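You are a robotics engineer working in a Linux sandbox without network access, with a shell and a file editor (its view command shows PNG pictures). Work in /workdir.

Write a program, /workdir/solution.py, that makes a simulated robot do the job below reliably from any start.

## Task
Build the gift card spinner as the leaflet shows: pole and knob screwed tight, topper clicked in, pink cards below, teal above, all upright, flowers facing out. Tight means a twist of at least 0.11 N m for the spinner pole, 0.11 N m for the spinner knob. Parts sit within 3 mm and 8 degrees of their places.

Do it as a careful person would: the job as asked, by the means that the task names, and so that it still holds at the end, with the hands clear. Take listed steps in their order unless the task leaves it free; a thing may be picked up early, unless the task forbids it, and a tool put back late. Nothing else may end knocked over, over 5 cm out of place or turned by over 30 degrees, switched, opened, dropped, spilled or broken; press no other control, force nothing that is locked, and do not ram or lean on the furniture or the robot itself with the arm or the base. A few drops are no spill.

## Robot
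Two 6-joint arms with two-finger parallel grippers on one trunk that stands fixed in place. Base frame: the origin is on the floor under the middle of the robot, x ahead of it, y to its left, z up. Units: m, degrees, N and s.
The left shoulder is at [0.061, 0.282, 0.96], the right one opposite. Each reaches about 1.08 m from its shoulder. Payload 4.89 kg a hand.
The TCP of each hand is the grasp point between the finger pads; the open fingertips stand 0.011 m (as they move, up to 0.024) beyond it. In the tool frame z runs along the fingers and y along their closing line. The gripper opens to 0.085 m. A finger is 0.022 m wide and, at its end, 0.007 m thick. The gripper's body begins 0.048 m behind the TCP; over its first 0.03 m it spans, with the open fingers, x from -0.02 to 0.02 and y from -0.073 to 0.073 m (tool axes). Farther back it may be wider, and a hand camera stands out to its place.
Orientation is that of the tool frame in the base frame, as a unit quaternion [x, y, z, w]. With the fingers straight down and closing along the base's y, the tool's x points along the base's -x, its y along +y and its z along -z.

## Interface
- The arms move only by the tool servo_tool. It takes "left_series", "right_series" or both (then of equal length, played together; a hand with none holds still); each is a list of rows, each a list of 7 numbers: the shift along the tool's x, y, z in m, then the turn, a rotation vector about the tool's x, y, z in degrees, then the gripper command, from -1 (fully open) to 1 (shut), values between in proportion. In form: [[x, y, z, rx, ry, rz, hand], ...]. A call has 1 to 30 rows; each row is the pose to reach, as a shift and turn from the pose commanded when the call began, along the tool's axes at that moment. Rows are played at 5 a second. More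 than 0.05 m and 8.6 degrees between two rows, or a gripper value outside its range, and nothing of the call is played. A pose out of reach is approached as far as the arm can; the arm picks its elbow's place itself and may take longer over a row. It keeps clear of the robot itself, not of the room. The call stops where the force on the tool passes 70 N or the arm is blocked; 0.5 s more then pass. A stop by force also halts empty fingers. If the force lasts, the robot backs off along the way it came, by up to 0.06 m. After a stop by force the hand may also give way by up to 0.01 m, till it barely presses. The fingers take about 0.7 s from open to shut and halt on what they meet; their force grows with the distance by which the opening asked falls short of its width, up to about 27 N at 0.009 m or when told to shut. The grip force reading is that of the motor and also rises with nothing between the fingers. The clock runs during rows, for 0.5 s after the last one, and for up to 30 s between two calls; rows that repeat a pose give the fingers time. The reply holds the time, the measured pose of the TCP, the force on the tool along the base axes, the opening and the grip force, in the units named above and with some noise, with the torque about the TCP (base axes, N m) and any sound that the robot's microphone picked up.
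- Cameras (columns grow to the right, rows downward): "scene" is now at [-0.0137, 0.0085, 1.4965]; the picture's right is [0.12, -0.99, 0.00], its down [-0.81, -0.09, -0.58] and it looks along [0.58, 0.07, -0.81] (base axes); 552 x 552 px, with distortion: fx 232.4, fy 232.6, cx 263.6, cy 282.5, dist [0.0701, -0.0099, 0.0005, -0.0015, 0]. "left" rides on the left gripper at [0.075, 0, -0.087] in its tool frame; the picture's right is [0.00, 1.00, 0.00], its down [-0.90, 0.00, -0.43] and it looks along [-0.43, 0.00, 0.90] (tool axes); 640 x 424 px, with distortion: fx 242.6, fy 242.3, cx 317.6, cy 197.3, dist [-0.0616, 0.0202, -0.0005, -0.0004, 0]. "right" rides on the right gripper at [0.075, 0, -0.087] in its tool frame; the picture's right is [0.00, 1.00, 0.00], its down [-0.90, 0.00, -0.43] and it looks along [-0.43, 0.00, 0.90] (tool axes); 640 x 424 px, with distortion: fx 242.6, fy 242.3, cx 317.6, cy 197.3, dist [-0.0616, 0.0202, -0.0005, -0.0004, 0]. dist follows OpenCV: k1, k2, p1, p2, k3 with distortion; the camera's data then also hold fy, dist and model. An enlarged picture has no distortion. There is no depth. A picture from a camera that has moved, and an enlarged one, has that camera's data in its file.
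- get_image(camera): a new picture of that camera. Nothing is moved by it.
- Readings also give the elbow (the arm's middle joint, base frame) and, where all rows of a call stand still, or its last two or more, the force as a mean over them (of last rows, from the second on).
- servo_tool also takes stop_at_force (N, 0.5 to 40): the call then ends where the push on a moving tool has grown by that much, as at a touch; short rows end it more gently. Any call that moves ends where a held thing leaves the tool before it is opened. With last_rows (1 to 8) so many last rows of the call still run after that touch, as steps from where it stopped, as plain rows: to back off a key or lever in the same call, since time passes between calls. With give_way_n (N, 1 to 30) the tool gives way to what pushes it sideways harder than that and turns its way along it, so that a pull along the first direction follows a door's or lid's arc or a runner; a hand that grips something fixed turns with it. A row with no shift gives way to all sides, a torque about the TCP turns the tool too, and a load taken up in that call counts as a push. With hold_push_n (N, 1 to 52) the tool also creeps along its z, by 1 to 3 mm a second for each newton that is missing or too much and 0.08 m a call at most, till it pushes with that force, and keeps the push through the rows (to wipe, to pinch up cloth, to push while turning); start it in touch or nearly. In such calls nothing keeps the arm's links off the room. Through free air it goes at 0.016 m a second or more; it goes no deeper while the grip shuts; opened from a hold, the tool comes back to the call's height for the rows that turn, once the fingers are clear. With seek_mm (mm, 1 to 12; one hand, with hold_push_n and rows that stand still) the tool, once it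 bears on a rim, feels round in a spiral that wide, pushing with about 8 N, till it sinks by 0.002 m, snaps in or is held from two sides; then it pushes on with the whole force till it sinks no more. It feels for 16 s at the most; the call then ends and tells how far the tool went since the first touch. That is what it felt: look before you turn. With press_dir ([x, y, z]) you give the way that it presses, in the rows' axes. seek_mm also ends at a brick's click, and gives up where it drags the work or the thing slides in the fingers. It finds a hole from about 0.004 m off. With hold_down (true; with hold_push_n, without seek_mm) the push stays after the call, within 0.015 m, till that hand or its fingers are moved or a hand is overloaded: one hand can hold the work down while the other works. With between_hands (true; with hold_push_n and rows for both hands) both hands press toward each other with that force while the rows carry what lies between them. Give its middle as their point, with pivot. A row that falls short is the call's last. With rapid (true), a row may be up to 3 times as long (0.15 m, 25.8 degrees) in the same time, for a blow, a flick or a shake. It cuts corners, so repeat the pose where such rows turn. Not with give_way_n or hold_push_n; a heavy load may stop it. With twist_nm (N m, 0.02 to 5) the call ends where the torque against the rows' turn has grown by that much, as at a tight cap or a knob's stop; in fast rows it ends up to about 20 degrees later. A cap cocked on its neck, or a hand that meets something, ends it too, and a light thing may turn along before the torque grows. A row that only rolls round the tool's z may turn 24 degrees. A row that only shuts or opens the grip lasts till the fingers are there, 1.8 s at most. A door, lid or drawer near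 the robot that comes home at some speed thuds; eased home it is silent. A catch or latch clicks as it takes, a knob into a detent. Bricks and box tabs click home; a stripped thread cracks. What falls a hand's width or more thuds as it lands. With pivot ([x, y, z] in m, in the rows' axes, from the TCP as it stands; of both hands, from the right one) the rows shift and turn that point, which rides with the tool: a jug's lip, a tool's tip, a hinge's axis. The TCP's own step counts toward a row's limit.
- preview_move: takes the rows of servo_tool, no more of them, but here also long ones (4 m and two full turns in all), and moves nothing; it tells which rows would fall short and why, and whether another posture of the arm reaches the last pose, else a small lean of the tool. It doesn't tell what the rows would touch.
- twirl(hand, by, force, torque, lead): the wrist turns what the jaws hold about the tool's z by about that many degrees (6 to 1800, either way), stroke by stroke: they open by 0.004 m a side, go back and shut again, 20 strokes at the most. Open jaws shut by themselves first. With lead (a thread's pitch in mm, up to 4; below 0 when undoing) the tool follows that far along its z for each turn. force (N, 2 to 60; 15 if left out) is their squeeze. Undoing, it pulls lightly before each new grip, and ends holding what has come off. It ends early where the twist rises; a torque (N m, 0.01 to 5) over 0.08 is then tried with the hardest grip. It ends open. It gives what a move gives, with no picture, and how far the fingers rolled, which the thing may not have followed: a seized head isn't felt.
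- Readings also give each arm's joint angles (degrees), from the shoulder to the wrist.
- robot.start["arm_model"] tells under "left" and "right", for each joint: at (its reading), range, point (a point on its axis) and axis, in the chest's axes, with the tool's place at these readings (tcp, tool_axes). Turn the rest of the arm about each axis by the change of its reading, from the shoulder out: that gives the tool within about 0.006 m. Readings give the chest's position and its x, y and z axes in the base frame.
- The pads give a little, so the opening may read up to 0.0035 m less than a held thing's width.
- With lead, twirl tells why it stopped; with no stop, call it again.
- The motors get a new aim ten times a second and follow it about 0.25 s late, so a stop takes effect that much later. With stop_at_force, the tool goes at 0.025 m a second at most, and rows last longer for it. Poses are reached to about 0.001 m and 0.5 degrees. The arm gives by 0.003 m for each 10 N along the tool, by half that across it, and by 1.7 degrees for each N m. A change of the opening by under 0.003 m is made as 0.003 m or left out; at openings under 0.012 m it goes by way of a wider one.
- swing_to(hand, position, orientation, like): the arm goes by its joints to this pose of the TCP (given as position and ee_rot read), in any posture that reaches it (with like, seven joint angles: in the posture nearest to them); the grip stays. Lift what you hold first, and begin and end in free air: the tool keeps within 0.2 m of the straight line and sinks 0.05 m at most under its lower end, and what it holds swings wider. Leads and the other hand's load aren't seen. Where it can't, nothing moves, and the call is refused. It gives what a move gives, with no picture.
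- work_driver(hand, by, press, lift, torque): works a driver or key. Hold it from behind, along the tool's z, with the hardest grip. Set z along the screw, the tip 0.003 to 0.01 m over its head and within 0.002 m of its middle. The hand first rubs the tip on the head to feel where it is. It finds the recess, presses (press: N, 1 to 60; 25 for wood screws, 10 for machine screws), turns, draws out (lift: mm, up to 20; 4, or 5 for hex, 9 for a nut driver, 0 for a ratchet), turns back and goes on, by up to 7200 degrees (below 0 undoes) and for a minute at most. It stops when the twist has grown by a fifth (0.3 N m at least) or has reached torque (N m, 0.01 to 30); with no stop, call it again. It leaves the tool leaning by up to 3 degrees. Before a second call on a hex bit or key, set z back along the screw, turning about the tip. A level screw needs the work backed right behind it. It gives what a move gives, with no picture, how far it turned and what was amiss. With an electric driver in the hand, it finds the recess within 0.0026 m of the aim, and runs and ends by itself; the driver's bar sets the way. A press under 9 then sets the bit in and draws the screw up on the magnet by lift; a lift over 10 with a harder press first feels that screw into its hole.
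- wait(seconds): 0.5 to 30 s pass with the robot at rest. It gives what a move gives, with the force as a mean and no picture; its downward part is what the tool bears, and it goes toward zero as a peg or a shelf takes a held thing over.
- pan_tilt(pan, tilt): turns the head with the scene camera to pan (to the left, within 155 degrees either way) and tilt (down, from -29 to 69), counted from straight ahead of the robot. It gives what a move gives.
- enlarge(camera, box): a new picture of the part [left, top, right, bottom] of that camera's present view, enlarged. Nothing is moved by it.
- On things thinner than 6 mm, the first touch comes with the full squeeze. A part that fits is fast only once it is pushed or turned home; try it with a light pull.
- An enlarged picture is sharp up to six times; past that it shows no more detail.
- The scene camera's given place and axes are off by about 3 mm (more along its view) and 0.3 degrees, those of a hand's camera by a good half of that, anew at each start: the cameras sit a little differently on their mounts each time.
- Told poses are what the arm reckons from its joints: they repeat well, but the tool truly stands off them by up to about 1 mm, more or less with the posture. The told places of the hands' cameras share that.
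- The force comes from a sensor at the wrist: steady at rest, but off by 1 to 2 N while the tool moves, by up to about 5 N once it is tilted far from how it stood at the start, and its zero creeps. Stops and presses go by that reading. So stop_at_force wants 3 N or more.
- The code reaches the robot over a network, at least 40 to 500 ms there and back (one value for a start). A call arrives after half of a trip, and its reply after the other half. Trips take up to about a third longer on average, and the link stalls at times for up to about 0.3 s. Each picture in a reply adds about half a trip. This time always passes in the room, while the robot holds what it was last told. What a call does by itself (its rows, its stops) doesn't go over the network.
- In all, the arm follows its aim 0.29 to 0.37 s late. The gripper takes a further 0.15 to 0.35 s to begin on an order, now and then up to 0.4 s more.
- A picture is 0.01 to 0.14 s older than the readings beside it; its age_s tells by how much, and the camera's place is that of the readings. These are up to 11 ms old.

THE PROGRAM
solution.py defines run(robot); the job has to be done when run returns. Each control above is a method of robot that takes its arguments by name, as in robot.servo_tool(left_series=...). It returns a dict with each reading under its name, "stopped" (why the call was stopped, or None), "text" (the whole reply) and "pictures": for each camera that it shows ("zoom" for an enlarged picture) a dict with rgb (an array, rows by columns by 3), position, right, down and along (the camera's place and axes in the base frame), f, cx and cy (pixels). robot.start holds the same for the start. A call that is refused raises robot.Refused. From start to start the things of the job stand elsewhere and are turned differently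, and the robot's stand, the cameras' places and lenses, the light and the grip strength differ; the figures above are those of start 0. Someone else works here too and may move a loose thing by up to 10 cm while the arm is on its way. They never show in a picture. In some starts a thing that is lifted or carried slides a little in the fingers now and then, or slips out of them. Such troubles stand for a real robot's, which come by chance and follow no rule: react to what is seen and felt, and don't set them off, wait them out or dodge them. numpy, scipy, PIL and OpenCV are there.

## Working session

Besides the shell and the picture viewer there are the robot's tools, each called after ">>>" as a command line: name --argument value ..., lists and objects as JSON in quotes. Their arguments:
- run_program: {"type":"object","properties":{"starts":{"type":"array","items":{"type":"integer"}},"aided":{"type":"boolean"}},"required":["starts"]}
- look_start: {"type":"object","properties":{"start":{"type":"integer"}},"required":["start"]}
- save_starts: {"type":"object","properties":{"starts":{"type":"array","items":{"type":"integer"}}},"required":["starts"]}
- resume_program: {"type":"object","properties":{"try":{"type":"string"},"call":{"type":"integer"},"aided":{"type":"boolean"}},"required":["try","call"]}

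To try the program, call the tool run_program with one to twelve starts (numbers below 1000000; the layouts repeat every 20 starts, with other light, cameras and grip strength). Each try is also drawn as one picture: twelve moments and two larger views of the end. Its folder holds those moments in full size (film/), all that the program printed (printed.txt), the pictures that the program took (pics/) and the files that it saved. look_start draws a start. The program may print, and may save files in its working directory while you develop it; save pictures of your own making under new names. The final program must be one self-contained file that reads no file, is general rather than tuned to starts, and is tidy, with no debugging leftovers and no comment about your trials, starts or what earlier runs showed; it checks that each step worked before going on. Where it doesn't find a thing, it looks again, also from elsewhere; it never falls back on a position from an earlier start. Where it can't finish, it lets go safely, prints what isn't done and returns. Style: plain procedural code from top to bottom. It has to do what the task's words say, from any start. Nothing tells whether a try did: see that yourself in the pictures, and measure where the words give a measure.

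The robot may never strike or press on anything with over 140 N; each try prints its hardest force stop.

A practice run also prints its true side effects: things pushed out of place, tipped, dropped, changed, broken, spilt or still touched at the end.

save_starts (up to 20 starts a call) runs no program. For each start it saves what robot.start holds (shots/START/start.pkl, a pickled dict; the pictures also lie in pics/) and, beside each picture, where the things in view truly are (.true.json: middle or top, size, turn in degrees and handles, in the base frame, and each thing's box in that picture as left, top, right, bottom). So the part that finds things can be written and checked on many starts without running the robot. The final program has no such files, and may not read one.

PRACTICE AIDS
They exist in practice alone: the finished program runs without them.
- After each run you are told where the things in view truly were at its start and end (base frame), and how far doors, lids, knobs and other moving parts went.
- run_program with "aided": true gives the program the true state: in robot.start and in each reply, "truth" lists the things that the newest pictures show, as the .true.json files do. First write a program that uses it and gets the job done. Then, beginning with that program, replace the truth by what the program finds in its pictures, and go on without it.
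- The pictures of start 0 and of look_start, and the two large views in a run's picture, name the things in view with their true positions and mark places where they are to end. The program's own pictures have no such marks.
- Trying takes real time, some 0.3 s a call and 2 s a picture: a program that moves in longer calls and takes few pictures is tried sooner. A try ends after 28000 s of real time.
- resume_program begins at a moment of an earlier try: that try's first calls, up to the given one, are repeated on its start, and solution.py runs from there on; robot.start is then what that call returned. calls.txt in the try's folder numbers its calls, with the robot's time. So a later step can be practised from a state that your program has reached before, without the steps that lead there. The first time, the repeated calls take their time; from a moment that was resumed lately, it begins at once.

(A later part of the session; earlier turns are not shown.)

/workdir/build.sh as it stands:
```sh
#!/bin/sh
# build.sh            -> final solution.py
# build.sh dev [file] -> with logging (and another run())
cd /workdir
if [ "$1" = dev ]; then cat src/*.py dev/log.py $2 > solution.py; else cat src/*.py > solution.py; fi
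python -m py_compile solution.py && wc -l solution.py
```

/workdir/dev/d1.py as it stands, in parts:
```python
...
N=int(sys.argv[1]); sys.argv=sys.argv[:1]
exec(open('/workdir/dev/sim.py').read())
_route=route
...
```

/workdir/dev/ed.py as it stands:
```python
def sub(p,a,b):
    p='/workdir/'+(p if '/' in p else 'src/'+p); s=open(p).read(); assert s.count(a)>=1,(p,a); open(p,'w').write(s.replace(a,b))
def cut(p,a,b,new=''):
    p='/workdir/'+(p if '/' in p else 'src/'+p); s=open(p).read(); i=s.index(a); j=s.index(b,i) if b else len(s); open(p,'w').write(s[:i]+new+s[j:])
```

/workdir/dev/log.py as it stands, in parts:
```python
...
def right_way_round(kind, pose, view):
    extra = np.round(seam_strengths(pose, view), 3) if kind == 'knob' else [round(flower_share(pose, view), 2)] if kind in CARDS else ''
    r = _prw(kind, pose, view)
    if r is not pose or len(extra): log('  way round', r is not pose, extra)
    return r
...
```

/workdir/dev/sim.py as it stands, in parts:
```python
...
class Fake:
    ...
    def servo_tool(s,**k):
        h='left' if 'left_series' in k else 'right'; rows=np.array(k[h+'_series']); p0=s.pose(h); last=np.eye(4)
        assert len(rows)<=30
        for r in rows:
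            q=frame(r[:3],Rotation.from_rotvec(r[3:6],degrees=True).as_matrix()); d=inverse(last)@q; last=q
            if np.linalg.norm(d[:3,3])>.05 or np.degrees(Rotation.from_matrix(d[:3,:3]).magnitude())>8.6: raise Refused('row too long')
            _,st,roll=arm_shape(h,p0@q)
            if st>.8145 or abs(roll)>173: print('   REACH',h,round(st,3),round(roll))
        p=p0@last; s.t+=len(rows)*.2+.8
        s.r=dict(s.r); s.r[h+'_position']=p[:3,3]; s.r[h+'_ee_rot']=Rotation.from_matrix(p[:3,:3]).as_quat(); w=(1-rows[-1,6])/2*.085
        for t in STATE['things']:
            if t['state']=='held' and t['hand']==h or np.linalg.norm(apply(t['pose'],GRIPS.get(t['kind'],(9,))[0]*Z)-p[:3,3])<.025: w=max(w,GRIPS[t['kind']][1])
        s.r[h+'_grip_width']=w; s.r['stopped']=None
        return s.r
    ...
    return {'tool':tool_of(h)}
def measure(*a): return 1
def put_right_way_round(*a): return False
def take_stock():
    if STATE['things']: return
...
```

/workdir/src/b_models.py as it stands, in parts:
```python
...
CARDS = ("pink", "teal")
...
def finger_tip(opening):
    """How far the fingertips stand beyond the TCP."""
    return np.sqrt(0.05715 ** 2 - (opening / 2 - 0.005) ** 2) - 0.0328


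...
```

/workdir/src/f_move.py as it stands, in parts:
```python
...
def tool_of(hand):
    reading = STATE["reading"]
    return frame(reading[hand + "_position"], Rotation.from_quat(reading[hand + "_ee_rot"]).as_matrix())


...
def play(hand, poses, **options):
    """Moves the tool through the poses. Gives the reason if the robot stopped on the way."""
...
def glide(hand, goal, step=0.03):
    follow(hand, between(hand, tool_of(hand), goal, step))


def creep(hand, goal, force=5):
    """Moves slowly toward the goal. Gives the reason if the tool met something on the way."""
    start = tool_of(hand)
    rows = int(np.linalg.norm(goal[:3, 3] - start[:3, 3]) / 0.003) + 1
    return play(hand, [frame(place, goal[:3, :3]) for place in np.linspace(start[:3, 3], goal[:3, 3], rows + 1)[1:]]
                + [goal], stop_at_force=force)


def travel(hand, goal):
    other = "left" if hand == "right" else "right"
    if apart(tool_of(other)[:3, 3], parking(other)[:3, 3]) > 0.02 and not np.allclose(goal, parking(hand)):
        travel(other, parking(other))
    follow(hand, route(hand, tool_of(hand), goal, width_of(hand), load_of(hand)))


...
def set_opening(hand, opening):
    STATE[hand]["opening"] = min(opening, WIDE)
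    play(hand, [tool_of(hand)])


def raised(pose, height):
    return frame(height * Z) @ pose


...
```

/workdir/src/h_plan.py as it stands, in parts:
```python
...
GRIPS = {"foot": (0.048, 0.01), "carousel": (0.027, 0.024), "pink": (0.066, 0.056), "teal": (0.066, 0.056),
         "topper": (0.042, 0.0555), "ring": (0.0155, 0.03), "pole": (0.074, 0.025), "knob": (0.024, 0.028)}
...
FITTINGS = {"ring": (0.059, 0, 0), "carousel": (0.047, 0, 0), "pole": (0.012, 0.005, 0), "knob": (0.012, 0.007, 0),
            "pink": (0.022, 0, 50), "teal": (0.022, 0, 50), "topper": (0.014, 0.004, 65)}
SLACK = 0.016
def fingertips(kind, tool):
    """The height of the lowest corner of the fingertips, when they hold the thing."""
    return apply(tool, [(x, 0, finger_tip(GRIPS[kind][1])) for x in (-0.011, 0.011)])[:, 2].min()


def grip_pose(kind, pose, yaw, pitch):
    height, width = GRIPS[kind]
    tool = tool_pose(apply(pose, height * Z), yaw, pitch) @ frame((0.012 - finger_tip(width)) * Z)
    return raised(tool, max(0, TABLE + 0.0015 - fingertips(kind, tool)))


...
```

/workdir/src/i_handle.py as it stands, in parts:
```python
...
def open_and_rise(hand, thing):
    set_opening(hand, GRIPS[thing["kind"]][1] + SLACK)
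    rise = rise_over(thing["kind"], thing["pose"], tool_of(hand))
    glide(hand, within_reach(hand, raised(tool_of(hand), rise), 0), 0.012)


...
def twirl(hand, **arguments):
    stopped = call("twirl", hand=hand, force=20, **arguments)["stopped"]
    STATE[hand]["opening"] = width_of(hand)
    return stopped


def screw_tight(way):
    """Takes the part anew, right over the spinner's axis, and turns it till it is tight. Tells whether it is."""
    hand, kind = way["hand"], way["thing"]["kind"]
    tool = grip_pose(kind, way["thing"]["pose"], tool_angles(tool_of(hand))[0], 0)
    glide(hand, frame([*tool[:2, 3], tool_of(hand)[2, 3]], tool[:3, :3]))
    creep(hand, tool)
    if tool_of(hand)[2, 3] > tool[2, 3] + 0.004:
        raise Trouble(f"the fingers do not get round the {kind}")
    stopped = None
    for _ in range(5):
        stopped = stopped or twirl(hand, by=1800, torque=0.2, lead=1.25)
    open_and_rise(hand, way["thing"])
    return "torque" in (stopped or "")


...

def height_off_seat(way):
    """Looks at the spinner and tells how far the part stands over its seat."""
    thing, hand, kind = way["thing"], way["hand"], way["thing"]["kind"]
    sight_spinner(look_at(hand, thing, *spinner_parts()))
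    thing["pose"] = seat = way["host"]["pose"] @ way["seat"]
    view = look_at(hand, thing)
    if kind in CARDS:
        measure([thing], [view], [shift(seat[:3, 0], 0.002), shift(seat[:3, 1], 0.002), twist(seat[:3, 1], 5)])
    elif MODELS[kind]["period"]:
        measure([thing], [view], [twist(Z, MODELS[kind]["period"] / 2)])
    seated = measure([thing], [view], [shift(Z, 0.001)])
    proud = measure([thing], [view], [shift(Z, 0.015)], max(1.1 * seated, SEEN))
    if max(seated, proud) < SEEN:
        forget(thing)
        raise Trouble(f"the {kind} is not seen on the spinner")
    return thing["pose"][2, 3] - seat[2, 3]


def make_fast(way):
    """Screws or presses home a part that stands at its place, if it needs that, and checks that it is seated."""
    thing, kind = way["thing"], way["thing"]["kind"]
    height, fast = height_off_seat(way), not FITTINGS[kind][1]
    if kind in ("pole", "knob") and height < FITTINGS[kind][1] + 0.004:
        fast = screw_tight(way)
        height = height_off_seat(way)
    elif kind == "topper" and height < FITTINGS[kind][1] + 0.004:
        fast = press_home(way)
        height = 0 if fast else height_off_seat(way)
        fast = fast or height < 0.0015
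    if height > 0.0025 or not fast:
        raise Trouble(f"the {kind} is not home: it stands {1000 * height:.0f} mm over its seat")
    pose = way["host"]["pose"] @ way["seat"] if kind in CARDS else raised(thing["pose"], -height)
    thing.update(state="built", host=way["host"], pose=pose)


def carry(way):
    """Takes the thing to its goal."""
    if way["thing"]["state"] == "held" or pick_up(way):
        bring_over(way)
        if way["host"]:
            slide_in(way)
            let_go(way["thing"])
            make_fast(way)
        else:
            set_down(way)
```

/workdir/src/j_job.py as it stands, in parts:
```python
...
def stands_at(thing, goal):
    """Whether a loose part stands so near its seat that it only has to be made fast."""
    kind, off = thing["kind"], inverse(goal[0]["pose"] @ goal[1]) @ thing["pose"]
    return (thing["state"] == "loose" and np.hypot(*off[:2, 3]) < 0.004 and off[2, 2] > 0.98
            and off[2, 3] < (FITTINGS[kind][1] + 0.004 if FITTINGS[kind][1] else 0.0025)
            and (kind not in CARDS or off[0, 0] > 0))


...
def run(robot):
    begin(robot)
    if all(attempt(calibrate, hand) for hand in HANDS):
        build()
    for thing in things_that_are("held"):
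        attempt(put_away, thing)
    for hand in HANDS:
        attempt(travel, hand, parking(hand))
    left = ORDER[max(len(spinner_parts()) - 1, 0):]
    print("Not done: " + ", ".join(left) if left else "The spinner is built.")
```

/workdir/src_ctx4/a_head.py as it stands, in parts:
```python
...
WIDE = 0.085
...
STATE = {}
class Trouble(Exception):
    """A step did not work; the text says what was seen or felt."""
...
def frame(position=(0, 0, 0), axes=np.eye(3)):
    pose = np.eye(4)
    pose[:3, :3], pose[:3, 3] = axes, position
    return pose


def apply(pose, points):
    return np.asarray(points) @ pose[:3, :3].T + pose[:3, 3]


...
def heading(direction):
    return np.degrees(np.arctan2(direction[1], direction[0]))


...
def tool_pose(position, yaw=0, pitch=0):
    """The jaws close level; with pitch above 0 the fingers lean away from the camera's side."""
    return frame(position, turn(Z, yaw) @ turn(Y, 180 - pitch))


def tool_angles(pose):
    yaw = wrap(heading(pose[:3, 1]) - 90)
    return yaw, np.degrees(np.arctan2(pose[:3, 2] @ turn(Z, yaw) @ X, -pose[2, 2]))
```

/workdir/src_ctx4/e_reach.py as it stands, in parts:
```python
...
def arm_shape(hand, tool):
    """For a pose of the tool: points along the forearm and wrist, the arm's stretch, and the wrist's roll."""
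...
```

```bash
cd /workdir && cat > /tmp/e.py <<'EOF'
exec(open('/workdir/dev/ed.py').read())
cut('i_handle.py','def screw_tight','def height_off_seat','''def reach_round(hand, thing):
    """Lowers the open fingers, straight from above, round a part that stands on the spinner's axis."""
    tool = grip_pose(thing["kind"], thing["pose"], tool_angles(tool_of(hand))[0], 0)
    set_opening(hand, GRIPS[thing["kind"]][1] + SLACK)
    glide(hand, frame([*tool[:2, 3], tool_of(hand)[2, 3]], tool[:3, :3]))
    creep(hand, tool)
    if tool_of(hand)[2, 3] > tool[2, 3] + 0.004:
        raise Trouble(f"the fingers do not get round the {thing['kind']}")


def screw_tight(hand, thing):
    """Turns the part till it is tight, and tells whether it is. At a second go it is first backed off its thread."""
    reach_round(hand, thing)
    if thing.get("turned"):
        twirl(hand, by=-720, lead=-1.25)
    thing["turned"], stopped = True, None
    for _ in range(5):
        stopped = stopped or twirl(hand, by=1800, torque=0.2, lead=1.25)
    open_and_rise(hand, thing)
    return "torque" in (stopped or "")


def resists_pull(hand, thing):
    reach_round(hand, thing)
    set_opening(hand, GRIPS[thing["kind"]][1] - 0.012)
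    tool = tool_of(hand)
    stopped = creep(hand, raised(tool, 0.006), 4)
    glide(hand, tool)
    open_and_rise(hand, thing)
    return bool(stopped)


def press_home(hand, topper):
    """Presses on the sign's top edge with the shut fingertips. Tells whether it clicked in, or else resists a pull."""
    top, yaw = apply(topper["pose"], 0.055 * Z), heading(topper["pose"][:3, 0])
    tool = min((tool_pose(top + finger_tip(0) * Z, yaw + half) for half in (0, 180)),
               key=lambda tool: abs(arm_shape(hand, tool)[2]))
    travel(hand, raised(tool, 0.02))
    set_opening(hand, 0)
    creep(hand, raised(tool, -0.008))
    play(hand, [tool_of(hand)] * 15, hold_push_n=35)
    clicked = any(sound in STATE["reading"]["text"] for sound in ("snap", "click"))
    glide(hand, raised(tool, 0.015), 0.012)
    set_opening(hand, WIDE)
    return clicked or resists_pull(hand, topper)


''')
cut('i_handle.py','def make_fast','def carry','''def make_fast(way):
    """Screws or presses home a part that stands at its place, if it needs that, and checks that it is seated."""
    thing, kind = way["thing"], way["thing"]["kind"]
    height, fast = height_off_seat(way), not FITTINGS[kind][1]
    if not fast and height < FITTINGS[kind][1] + 0.004:
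        fast = (press_home if kind == "topper" else screw_tight)(way["hand"], thing)
        height = height_off_seat(way)
    if height > 0.0025 or not fast:
        raise Trouble(f"the {kind} is not home: it stands {1000 * height:.0f} mm over its seat")
    pose = way["host"]["pose"] @ way["seat"] if kind in CARDS else raised(thing["pose"], -height)
    thing.update(state="built", host=way["host"], pose=pose)


''')
sub('j_job.py','''    return (thing["state"] == "loose" and np.hypot(*off[:2, 3]) < 0.004 and off[2, 2] > 0.98
            and off[2, 3] < (FITTINGS[kind][1] + 0.004 if FITTINGS[kind][1] else 0.0025)
            and (kind not in CARDS or off[0, 0] > 0))''','''    return (thing["state"] == "loose" and np.hypot(*off[:2, 3]) < 0.008 and off[2, 2] > 0.98
            and off[2, 3] < (FITTINGS[kind][1] + 0.004 if FITTINGS[kind][1] else 0.0025)
            and (kind not in CARDS or off[0, 0] > 0))''')
sub('dev/sim.py','def put_right_way_round(*a): return False','def right_way_round(k,p,v): return p')
sub('dev/sim.py',"s.r['stopped']=None","s.r['stopped']=None; s.r['text']='snap'")
sub('dev/sim.py',"def measure(*a): return 1","def measure(*a): return 1\n_hos=height_off_seat\ndef height_off_seat(way): _hos(way); return 0")
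EOF
python /tmp/e.py && ./build.sh dev; export OMP_NUM_THREADS=1 OPENBLAS_NUM_THREADS=1; time (python dev/sim.py 0 1 2 3 4 5 6 7 8 9 > /tmp/a.txt 2>&1 &  python dev/sim.py 10 11 12 13 14 15 16 17 18 19 > /tmp/b.txt 2>&1; wait); cat /tmp/a.txt /tmp/b.txt | grep -v "cost" | tr '\n' ' ' | sed 's/The spinner is built./ok/g;s/   */ /g'
```

```text
1645 solution.py
start 0 ok sim 847 cpu 11 start 1 ok sim 832 cpu 9 start 2 ok sim 888 cpu 29 start 3 ok sim 891 cpu 12 start 4 ok sim 895 cpu 26 start 5 ok sim 862 cpu 29 start 6 ok sim 883 cpu 12 start 7 ok sim 846 cpu 10 start 8 ok sim 795 cpu 9 start 9 ok sim 853 cpu 12 start 10 ok sim 970 cpu 22 start 11 ok sim 879 cpu 22 start 12 ok sim 863 cpu 27 start 13 ok sim 891 cpu 28 start 14 ok sim 837 cpu 30 start 15 ok sim 883 cpu 10 start 16 ok sim 837 cpu 30 start 17 ok sim 834 cpu 9 start 18 ok sim 897 cpu 27 start 19 ok sim 884 cpu 13 
real	3m39.307s
user	6m16.322s
sys	0m0.147s
```

```bash
cd /workdir && export OMP_NUM_THREADS=1 OPENBLAS_NUM_THREADS=1; RS=$(cd runs; ls -d 014_*); (python dev/replay.py held all $RS > /tmp/b.txt 2>&1 &  python dev/replay.py built all $RS > /tmp/a.txt 2>&1; wait); cat /tmp/b.txt; tail -22 /tmp/a.txt
```

```text
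014_start0 376 teal [-4.7  1.5  4. ] dyaw 0.5 dtilt -1.0 [0.33, 0.44]
014_start0 379 teal [ 1.7 -1.2 -3.1] dyaw -0.2 dtilt 1.0 [0.51, 0.52]
014_start3 455 topper [-0.  -0.  -1.7] dyaw -0.1 dtilt -2.5 [0.43, 0.45]
014_start4 46 foot [-0.2 -0.2  2.2] dyaw 0.0 dtilt -0.8 [0.47, 0.61]
014_start4 278 pink [-2.4 -1.7  3.5] dyaw -0.3 dtilt 0.8 [0.58, 0.59]
014_start4 298 carousel [ 0.4  0.6 -1.2] dyaw 1.6 dtilt -3.7 [0.41, 0.46]
014_start7 379 topper [-10.2  -4.4  14.9] dyaw 0.1 dtilt -7.8 [0.34, 0.44]
014_start9 370 topper [-8.3 -5.1 13.8] dyaw 0.3 dtilt -7.3 [0.39, 0.51]
112 median xy,z,yaw,mark [0.7442 0.3059 0.1555 0.635 ] 90% [1.4151 1.2239 0.5832 0.69  ] 10% mark 0.53 0.41 s each
014_start3 456 foot [ 0.5  1.2 25. ] dyaw 0.0 dtilt 0.0 [0.24, 0.22, 0.25, 'the spinner is not where it was']
014_start4 276 carousel [ 0.4 -1.4  0. ] dyaw 2.1 dtilt 0.0 [0.38, 0.33, 0.44]
014_start4 279 carousel [ 0.2 -1.3  0. ] dyaw 2.1 dtilt 0.0 [0.43, 0.34, 0.46]
014_start7 380 foot [ 0.7 -0.3 24. ] dyaw 0.0 dtilt 0.0 [0.22, 0.19, 0.22, 'the spinner is not where it was']
014_start8 373 foot [ 1.1 -0.1 25. ] dyaw 0.0 dtilt 0.0 [0.23, 0.21, 0.25, 'the spinner is not where it was']
014_start9 371 foot [-0.2 -0.4 24. ] dyaw 0.0 dtilt 0.0 [0.25, 0.26, 0.26, 'the spinner is not where it was']
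181 median xy,z,yaw,mark [0.7886 0.     0.2101 0.53  ] 90% [1.4448 0.     0.8453 0.63  ] 10% mark 0.47 0.59 s each
```

```bash
cd /workdir && ls && ./build.sh dev && wc -l solution.py
```

```text
__pycache__
all.png
build.sh
dev
m.png
m1.png
m2.png
o1.txt
o2.txt
pics
runs
shots
solution.py
src
src_ctx2
src_ctx3
src_ctx4
start0
tool_layout.py
x1.py
1645 solution.py
1645 solution.py
```

```bash
cd /workdir && cat src/a_head.py src/i_handle.py src/j_job.py
```

```text
"""Builds the gift card spinner: ring, carousel, pole, pink cards, carousel, knob, teal cards, topper.

Every part is a small 3-D model whose edges are fitted to the hand cameras' pictures, on the table,
in the fingers and on the spinner. Moves are checked against the arms' reach and against all things
seen. Lengths are in m, angles in degrees, poses are 4 x 4 matrices in the base frame.
"""
import functools
import itertools

import cv2
import numpy as np
from scipy import ndimage
from scipy.spatial import ConvexHull, cKDTree
from scipy.spatial.transform import Rotation
from scipy.special import expit

TABLE = 0.74
HANDS = {"left": 1, "right": -1}
X, Y, Z = np.eye(3)
WIDE = 0.085

# What the program knows: the robot, its last reading, the things and obstacles seen, and each hand's state.
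STATE = {}


class Trouble(Exception):
    """A step did not work; the text says what was seen or felt."""


# ---------------------------------------------------------------- poses

def turn(axis, angle):
    return cv2.Rodrigues(np.radians(angle) * np.asarray(axis, float))[0]


def frame(position=(0, 0, 0), axes=np.eye(3)):
    pose = np.eye(4)
    pose[:3, :3], pose[:3, 3] = axes, position
    return pose


def apply(pose, points):
    return np.asarray(points) @ pose[:3, :3].T + pose[:3, 3]


def inverse(pose):
    return frame(-pose[:3, :3].T @ pose[:3, 3], pose[:3, :3].T)


def wrap(angle, period=360):
    return (angle + period / 2) % period - period / 2


def heading(direction):
    return np.degrees(np.arctan2(direction[1], direction[0]))


def apart(a, b):
    return np.hypot(a[0] - b[0], a[1] - b[1])


def tool_pose(position, yaw=0, pitch=0):
    """The jaws close level; with pitch above 0 the fingers lean away from the camera's side."""
    return frame(position, turn(Z, yaw) @ turn(Y, 180 - pitch))


def tool_angles(pose):
    yaw = wrap(heading(pose[:3, 1]) - 90)
    return yaw, np.degrees(np.arctan2(pose[:3, 2] @ turn(Z, yaw) @ X, -pose[2, 2]))


# ---------------------------------------------------------------- handling

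def find_closely(hand, thing, reach, swing):
    """Measures a loose thing anew in a close picture. Tells whether it lies the way round that it seemed to."""
    view, kind, seeming = look_at(hand, thing), thing["kind"], thing["pose"]
    mark = measure([thing], [view], level_freedoms(kind, seeming, reach, swing), 0.6 * SEEN)
    pose = right_way_round(kind, thing["pose"], view)
    same_way = pose is thing["pose"]
    if not same_way:
        thing["pose"] = pose
        mark = measure([thing], [view], level_freedoms(kind, pose, reach, swing))
    if mark < SEEN:
        thing["pose"] = seeming
        refute(thing)
        raise Trouble(f"the {kind} is not where it was")
    return same_way


def pick_up(way):
    """Tells whether it took the thing; it does not if the thing turns out to lie the other way round."""
    thing, hand, grip = way["thing"], way["hand"], way["grip"]
    kind, width = thing["kind"], GRIPS[thing["kind"]][1]
    rise = rise_over(kind, thing["pose"], thing["pose"] @ grip)
    set_opening(hand, width + SLACK)
    travel(hand, raised(thing["pose"] @ grip, rise))
    if not find_closely(hand, thing, 0.012, 15):
        return False
    glide(hand, raised(thing["pose"] @ grip, rise))
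    touch = creep(hand, thing["pose"] @ grip)
    if measure([thing], [look_at(hand, thing)], level_freedoms(kind, thing["pose"], 0.005, 6)) < SEEN:
        raise Trouble(f"the {kind} is not seen between the fingers")
    miss = inverse(thing["pose"] @ grip) @ tool_of(hand)
    if np.linalg.norm(miss[:3, 3]) > 0.005:
        raise Trouble(f"the fingers do not get round the {kind}: {touch}")
    if np.linalg.norm(miss[:3, 3]) > 0.0007:
        creep(hand, thing["pose"] @ grip)
    set_opening(hand, max(width - 0.012, 0))
    if not -0.005 < width_of(hand) - width < 0.003:
        raise Trouble(f"the jaws read {width_of(hand):.3f} m on the {kind}")
    tool, pose = tool_of(hand), thing["pose"]
    skew = 0 if spins(kind, pose) else wrap(heading(tool[:3, 1]) - heading(pose[:3, 1]), 90)
    held = inverse(tool) @ moved(pose, apply(pose, GRIPS[kind][0] * Z), twist(Z, skew))
    thing.update(state="held", hand=hand, held=frame(held[:3, 3] * [1, 0, 1], held[:3, :3]))
    draw_out(hand)
    return True


def draw_out(hand):
    """Raises the hand straight up till it and its load are clear of what is round them."""
    for rise in np.arange(0.02, 0.1, 0.01):
        tool = raised(tool_of(hand), rise)
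        if clearance(hand, tool, width_of(hand), obstacles(), load_of(hand)) > 0.006 or not reaches(hand, tool, 0.003):
            break
    glide(hand, tool, 0.008)


def check_hold(thing):
    """Measures how the thing sits in the fingers. It counts as having slid only if that explains the picture better.
    Tells whether it was seen."""
    view = look_at(thing["hand"], thing)
    thing["pose"] = view["tool"] @ thing["held"]
    across, closing, along = view["tool"][:3, :3].T
    spin = [twist(thing["pose"][:3, 2], 7)] if thing["kind"] in ("carousel", *CARDS) else []
    still = measure([thing], [view], [shift(across, 0.0005), shift(closing, 0.0007), twist(across, 0.7)] + spin)
    slid = measure([thing], [view], [shift(across, 0.008), shift(along, 0.008), twist(closing, 12)] + spin, 1.1 * still)
    thing["held"] = inverse(view["tool"]) @ thing["pose"]
    return max(still, slid) > SEEN


def tier_of(carousel):
    return [carousel] + [thing for thing in STATE["things"] if thing.get("host") is carousel and thing["kind"] in CARDS]


def sight_spinner(view):
    """Measures where the spinner's axis is, and how its topmost carousel is turned."""
    built = spinner_parts()
    carousels = [thing for thing in built if thing["kind"] == "carousel"]
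    measure(built, [view], [shift(X, 0.008), shift(Y, 0.008)])
    if carousels:
        measure(tier_of(carousels[-1]), [view], [twist(Z, 30)])
    if measure(built, [view], [shift(X, 0.002), shift(Y, 0.002)]) < SEEN:
        STATE["in doubt"] = True
        raise Trouble("the spinner is not where it was")


def goal_of(way):
    """The tool's pose that puts the thing, as it sits in the fingers now, at its goal."""
    return (way["host"]["pose"] if way["host"] else np.eye(4)) @ way["seat"] @ inverse(way["thing"]["held"])


def bring_over(way):
    """Carries the thing over its goal and lines it up by what the camera shows."""
    thing, hand = way["thing"], way["hand"]
    travel(hand, raised(goal_of(way), way["rise"]))
    for _ in range(3):
        if not check_hold(thing) and way["host"]:
            thing["askew"] = True
            raise Trouble(f"the {thing['kind']} is not seen straight in the fingers")
        if way["host"]:
            sight_spinner(look_at(hand, *spinner_parts()))
        step = inverse(tool_of(hand)) @ raised(goal_of(way), way["rise"])
        glide(hand, raised(goal_of(way), way["rise"]), 0.01)
        if np.linalg.norm(step[:3, 3]) < 0.004:
            break


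def slide_in(way):
    """Lowers the part onto its seat, and feels for the opening where it bears on a rim."""
    hand, kind = way["hand"], way["thing"]["kind"]
    goal = raised(goal_of(way), FITTINGS[kind][1])
    for _ in range(5):
        creep(hand, frame([*tool_of(hand)[:2, 3], goal[2, 3] - 0.003], goal[:3, :3]), 4)
        if tool_of(hand)[2, 3] < goal[2, 3] + 0.003:
            return
        play(hand, [tool_of(hand)] * 3, hold_push_n=8, seek_mm=3, press_dir=(-tool_of(hand)[2, :3]).tolist())
        if apart(tool_of(hand)[:3, 3], goal[:3, 3]) > 0.006:
            break
    raise Trouble(f"the {kind} does not go in")


def open_and_rise(hand, thing):
    set_opening(hand, GRIPS[thing["kind"]][1] + SLACK)
    rise = rise_over(thing["kind"], thing["pose"], tool_of(hand))
    glide(hand, within_reach(hand, raised(tool_of(hand), rise), 0), 0.012)


def let_go(thing):
    thing.update(state="loose", pose=tool_of(thing["hand"]) @ thing["held"])
    open_and_rise(thing["hand"], thing)


def set_down(way):
    """Lowers the thing till the table bears it, and lets go. One that sat askew in the fingers is looked for anew."""
    thing, hand, kind = way["thing"], way["hand"], way["thing"]["kind"]
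    askew, goal = thing.pop("askew", False), goal_of(way)
    creep(hand, raised(goal, -0.004), 14 if kind == "foot" else 4)
    if not askew and tool_of(hand)[2, 3] > goal[2, 3] + 0.008 and fingertips(kind, tool_of(hand)) > TABLE + 0.003:
        STATE["in doubt"] = True
        raise Trouble(f"the {kind} meets something over the table")
    let_go(thing)
    thing["pose"] = way["seat"]
    if askew:
        forget(thing)


def twirl(hand, **arguments):
    stopped = call("twirl", hand=hand, force=20, **arguments)["stopped"]
    STATE[hand]["opening"] = width_of(hand)
    return stopped


def reach_round(hand, thing):
    """Lowers the open fingers, straight from above, round a part that stands on the spinner's axis."""
    tool = grip_pose(thing["kind"], thing["pose"], tool_angles(tool_of(hand))[0], 0)
    set_opening(hand, GRIPS[thing["kind"]][1] + SLACK)
    glide(hand, frame([*tool[:2, 3], tool_of(hand)[2, 3]], tool[:3, :3]))
    creep(hand, tool)
    if tool_of(hand)[2, 3] > tool[2, 3] + 0.004:
        raise Trouble(f"the fingers do not get round the {thing['kind']}")


def screw_tight(hand, thing):
    """Turns the part till it is tight, and tells whether it is. At a second go it is first backed off its thread."""
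    reach_round(hand, thing)
    if thing.get("turned"):
        twirl(hand, by=-720, lead=-1.25)
    thing["turned"], stopped = True, None
    for _ in range(5):
        stopped = stopped or twirl(hand, by=1800, torque=0.2, lead=1.25)
    open_and_rise(hand, thing)
    return "torque" in (stopped or "")


def resists_pull(hand, thing):
    reach_round(hand, thing)
    set_opening(hand, GRIPS[thing["kind"]][1] - 0.012)
    tool = tool_of(hand)
    stopped = creep(hand, raised(tool, 0.006), 4)
    glide(hand, tool)
    open_and_rise(hand, thing)
    return bool(stopped)


def press_home(hand, topper):
    """Presses on the sign's top edge with the shut fingertips. Tells whether it clicked in, or else resists a pull."""
    top, yaw = apply(topper["pose"], 0.055 * Z), heading(topper["pose"][:3, 0])
    tool = min((tool_pose(top + finger_tip(0) * Z, yaw + half) for half in (0, 180)),
               key=lambda tool: abs(arm_shape(hand, tool)[2]))
    travel(hand, raised(tool, 0.02))
    set_opening(hand, 0)
    creep(hand, raised(tool, -0.008))
    play(hand, [tool_of(hand)] * 15, hold_push_n=35)
    clicked = any(sound in STATE["reading"]["text"] for sound in ("snap", "click"))
    glide(hand, raised(tool, 0.015), 0.012)
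    set_opening(hand, WIDE)
    return clicked or resists_pull(hand, topper)


def height_off_seat(way):
    """Looks at the spinner and tells how far the part stands over its seat."""
    thing, hand, kind = way["thing"], way["hand"], way["thing"]["kind"]
    sight_spinner(look_at(hand, thing, *spinner_parts()))
    thing["pose"] = seat = way["host"]["pose"] @ way["seat"]
    view = look_at(hand, thing)
    if kind in CARDS:
        measure([thing], [view], [shift(seat[:3, 0], 0.002), shift(seat[:3, 1], 0.002), twist(seat[:3, 1], 5)])
    elif MODELS[kind]["period"]:
        measure([thing], [view], [twist(Z, MODELS[kind]["period"] / 2)])
    seated = measure([thing], [view], [shift(Z, 0.001)])
    proud = measure([thing], [view], [shift(Z, 0.015)], max(1.1 * seated, SEEN))
    if max(seated, proud) < SEEN:
        forget(thing)
        raise Trouble(f"the {kind} is not seen on the spinner")
    return thing["pose"][2, 3] - seat[2, 3]


def make_fast(way):
    """Screws or presses home a part that stands at its place, if it needs that, and checks that it is seated."""
    thing, kind = way["thing"], way["thing"]["kind"]
    height, fast = height_off_seat(way), not FITTINGS[kind][1]
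    if not fast and height < FITTINGS[kind][1] + 0.004:
        fast = (press_home if kind == "topper" else screw_tight)(way["hand"], thing)
        height = height_off_seat(way)
    if height > 0.0025 or not fast:
        raise Trouble(f"the {kind} is not home: it stands {1000 * height:.0f} mm over its seat")
    pose = way["host"]["pose"] @ way["seat"] if kind in CARDS else raised(thing["pose"], -height)
    thing.update(state="built", host=way["host"], pose=pose)


def carry(way):
    """Takes the thing to its goal."""
    if way["thing"]["state"] == "held" or pick_up(way):
        bring_over(way)
        if way["host"]:
            slide_in(way)
            let_go(way["thing"])
            make_fast(way)
        else:
            set_down(way)


# ---------------------------------------------------------------- the job

ORDER = ["ring", "carousel", "pole"] + ["pink"] * 4 + ["carousel", "knob"] + ["teal"] * 4 + ["topper"]
SEATS = {"ring": 0.016, "carousel": 0.028, "pole": 0.063, "knob": 0.178}


def next_part():
    """The kind of part that goes onto the spinner next; None before the foot is set up and when all are on."""
    return [None, *ORDER, None][len(spinner_parts())]


def set_up_foot():
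    """One step toward a foot that stands where both arms reach round it."""
    foot = next(thing for thing in STATE["things"] if thing["kind"] == "foot")
    spot, in_way = place_for_foot(foot)
    goals = [(None, resting("foot", STANCES["foot"][0], spot, yaw)) for yaw in range(0, 360, 30)]
    held = things_that_are("held")
    if foot["state"] == "loose" and apart(spot, foot["pose"][:3, 3]) < 0.004 and not in_way and not held:
        foot["state"] = "built"
        return
    thing = (held + in_way + [foot])[0]
    way = best_way(foot, grips_for(foot), goals) if thing is foot else {"cost": np.inf}
    carry(way if way["cost"] < np.inf else way_to_table(thing, reserved=[(MODELS["foot"], goals[0][1])]))


def seats_for(kind):
    """The goals for the next part of a kind, in one list for each place that is still empty."""
    foot, carousels = things_that_are("built", "foot")[0], things_that_are("built", "carousel")
    top = max(carousels, key=lambda thing: thing["pose"][2, 3], default=None)
    if kind in CARDS:
        return [[(top, raised(pocket, 0.004))] for pocket in POCKETS
                if all(apart(apply(top["pose"], pocket[:3, 3]), card["pose"][:3, 3]) > 0.02 for card in tier_of(top))]
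    if kind == "topper" or kind == "carousel" and top:
        height = 0.057 if kind == "topper" else 0.115
        return [[(top, frame(height * Z, turn(Z, yaw))) for yaw in range(0, 360, 90)]]
    return [[(foot, frame(SEATS[kind] * Z, turn(Z, yaw))) for yaw in range(0, 360, 30)]]


def stands_at(thing, goal):
    """Whether a loose part stands so near its seat that it only has to be made fast."""
    kind, off = thing["kind"], inverse(goal[0]["pose"] @ goal[1]) @ thing["pose"]
    return (thing["state"] == "loose" and np.hypot(*off[:2, 3]) < 0.008 and off[2, 2] > 0.98
            and off[2, 3] < (FITTINGS[kind][1] + 0.004 if FITTINGS[kind][1] else 0.0025)
            and (kind not in CARDS or off[0, 0] > 0))


def add_part(kind):
    """One step toward the next part: into its place if one grip does that, else onto a handier spot.
    Of several places, it fills first the one that the fewest parts can reach."""
    loose, axis, places = things_that_are("loose", kind), spinner_parts()[0]["pose"][:3, 3], seats_for(kind)
    things = things_that_are("held") or [thing for thing in loose if apart(thing["pose"][:3, 3], axis) < 0.07] or loose
    there = [goal for goal in sum(places, []) if stands_at(things[0], goal)]
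    if there:
        way = best_way(things[0], grips_for(things[0]), there)
        if way["cost"] < np.inf:
            set_opening(way["hand"], GRIPS[kind][1] + SLACK)
            travel(way["hand"], raised(way["tool"], rise_over(kind, things[0]["pose"], way["tool"])))
            return make_fast(way)
    grips = [grips_for(thing) for thing in things]
    ways = [[best_way(thing, its, goals) for thing, its in zip(things, grips)] for goals in places]
    ways = [[way for way in row if way["cost"] < np.inf and not way["thing"].get("askew")] for row in ways]
    if any(ways):
        return carry(cheapest(min(filter(None, ways), key=lambda row: sum(way["cost"] < 12 for way in row))))
    return carry(way_to_table(max(zip(things, grips), key=lambda pair: len(pair[1]))[0], sum(places, [])))


def back_off():
    """After a mishap: finds out what the hands still hold, and raises them."""
    for hand in HANDS:
        for thing in things_that_are("held"):
            if thing["hand"] == hand and abs(width_of(hand) - GRIPS[thing["kind"]][1]) > 0.006:
                forget(thing)
        if not load_of(hand) and STATE[hand]["opening"] < width_of(hand) + 0.002:
            set_opening(hand, width_of(hand) + SLACK)
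        if tool_of(hand)[2, 3] < 1.05:
            draw_out(hand)


def attempt(step, *arguments):
    """Takes a step. Tells whether it went as planned; if not, it says why."""
    try:
        step(*arguments)
    except (Trouble, STATE["robot"].Refused) as trouble:
        print("Setback:", trouble)
        return False
    return True


def next_step():
    take_stock()
    if spinner_parts():
        add_part(next_part())
    else:
        set_up_foot()


def build():
    """Takes one step after another, and gives up after twelve in a row that add nothing to the spinner."""
    idle = 0
    while len(spinner_parts()) <= len(ORDER) and idle < 12:
        count = len(spinner_parts())
        if not attempt(next_step):
            attempt(back_off)
        idle = 0 if len(spinner_parts()) > count else idle + 1


def put_away(thing):
    thing["askew"] = True
    carry(way_to_table(thing))


def run(robot):
    begin(robot)
    if all(attempt(calibrate, hand) for hand in HANDS):
        build()
    for thing in things_that_are("held"):
        attempt(put_away, thing)
    for hand in HANDS:
        attempt(travel, hand, parking(hand))
    left = ORDER[max(len(spinner_parts()) - 1, 0):]
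    print("Not done: " + ", ".join(left) if left else "The spinner is built.")
```

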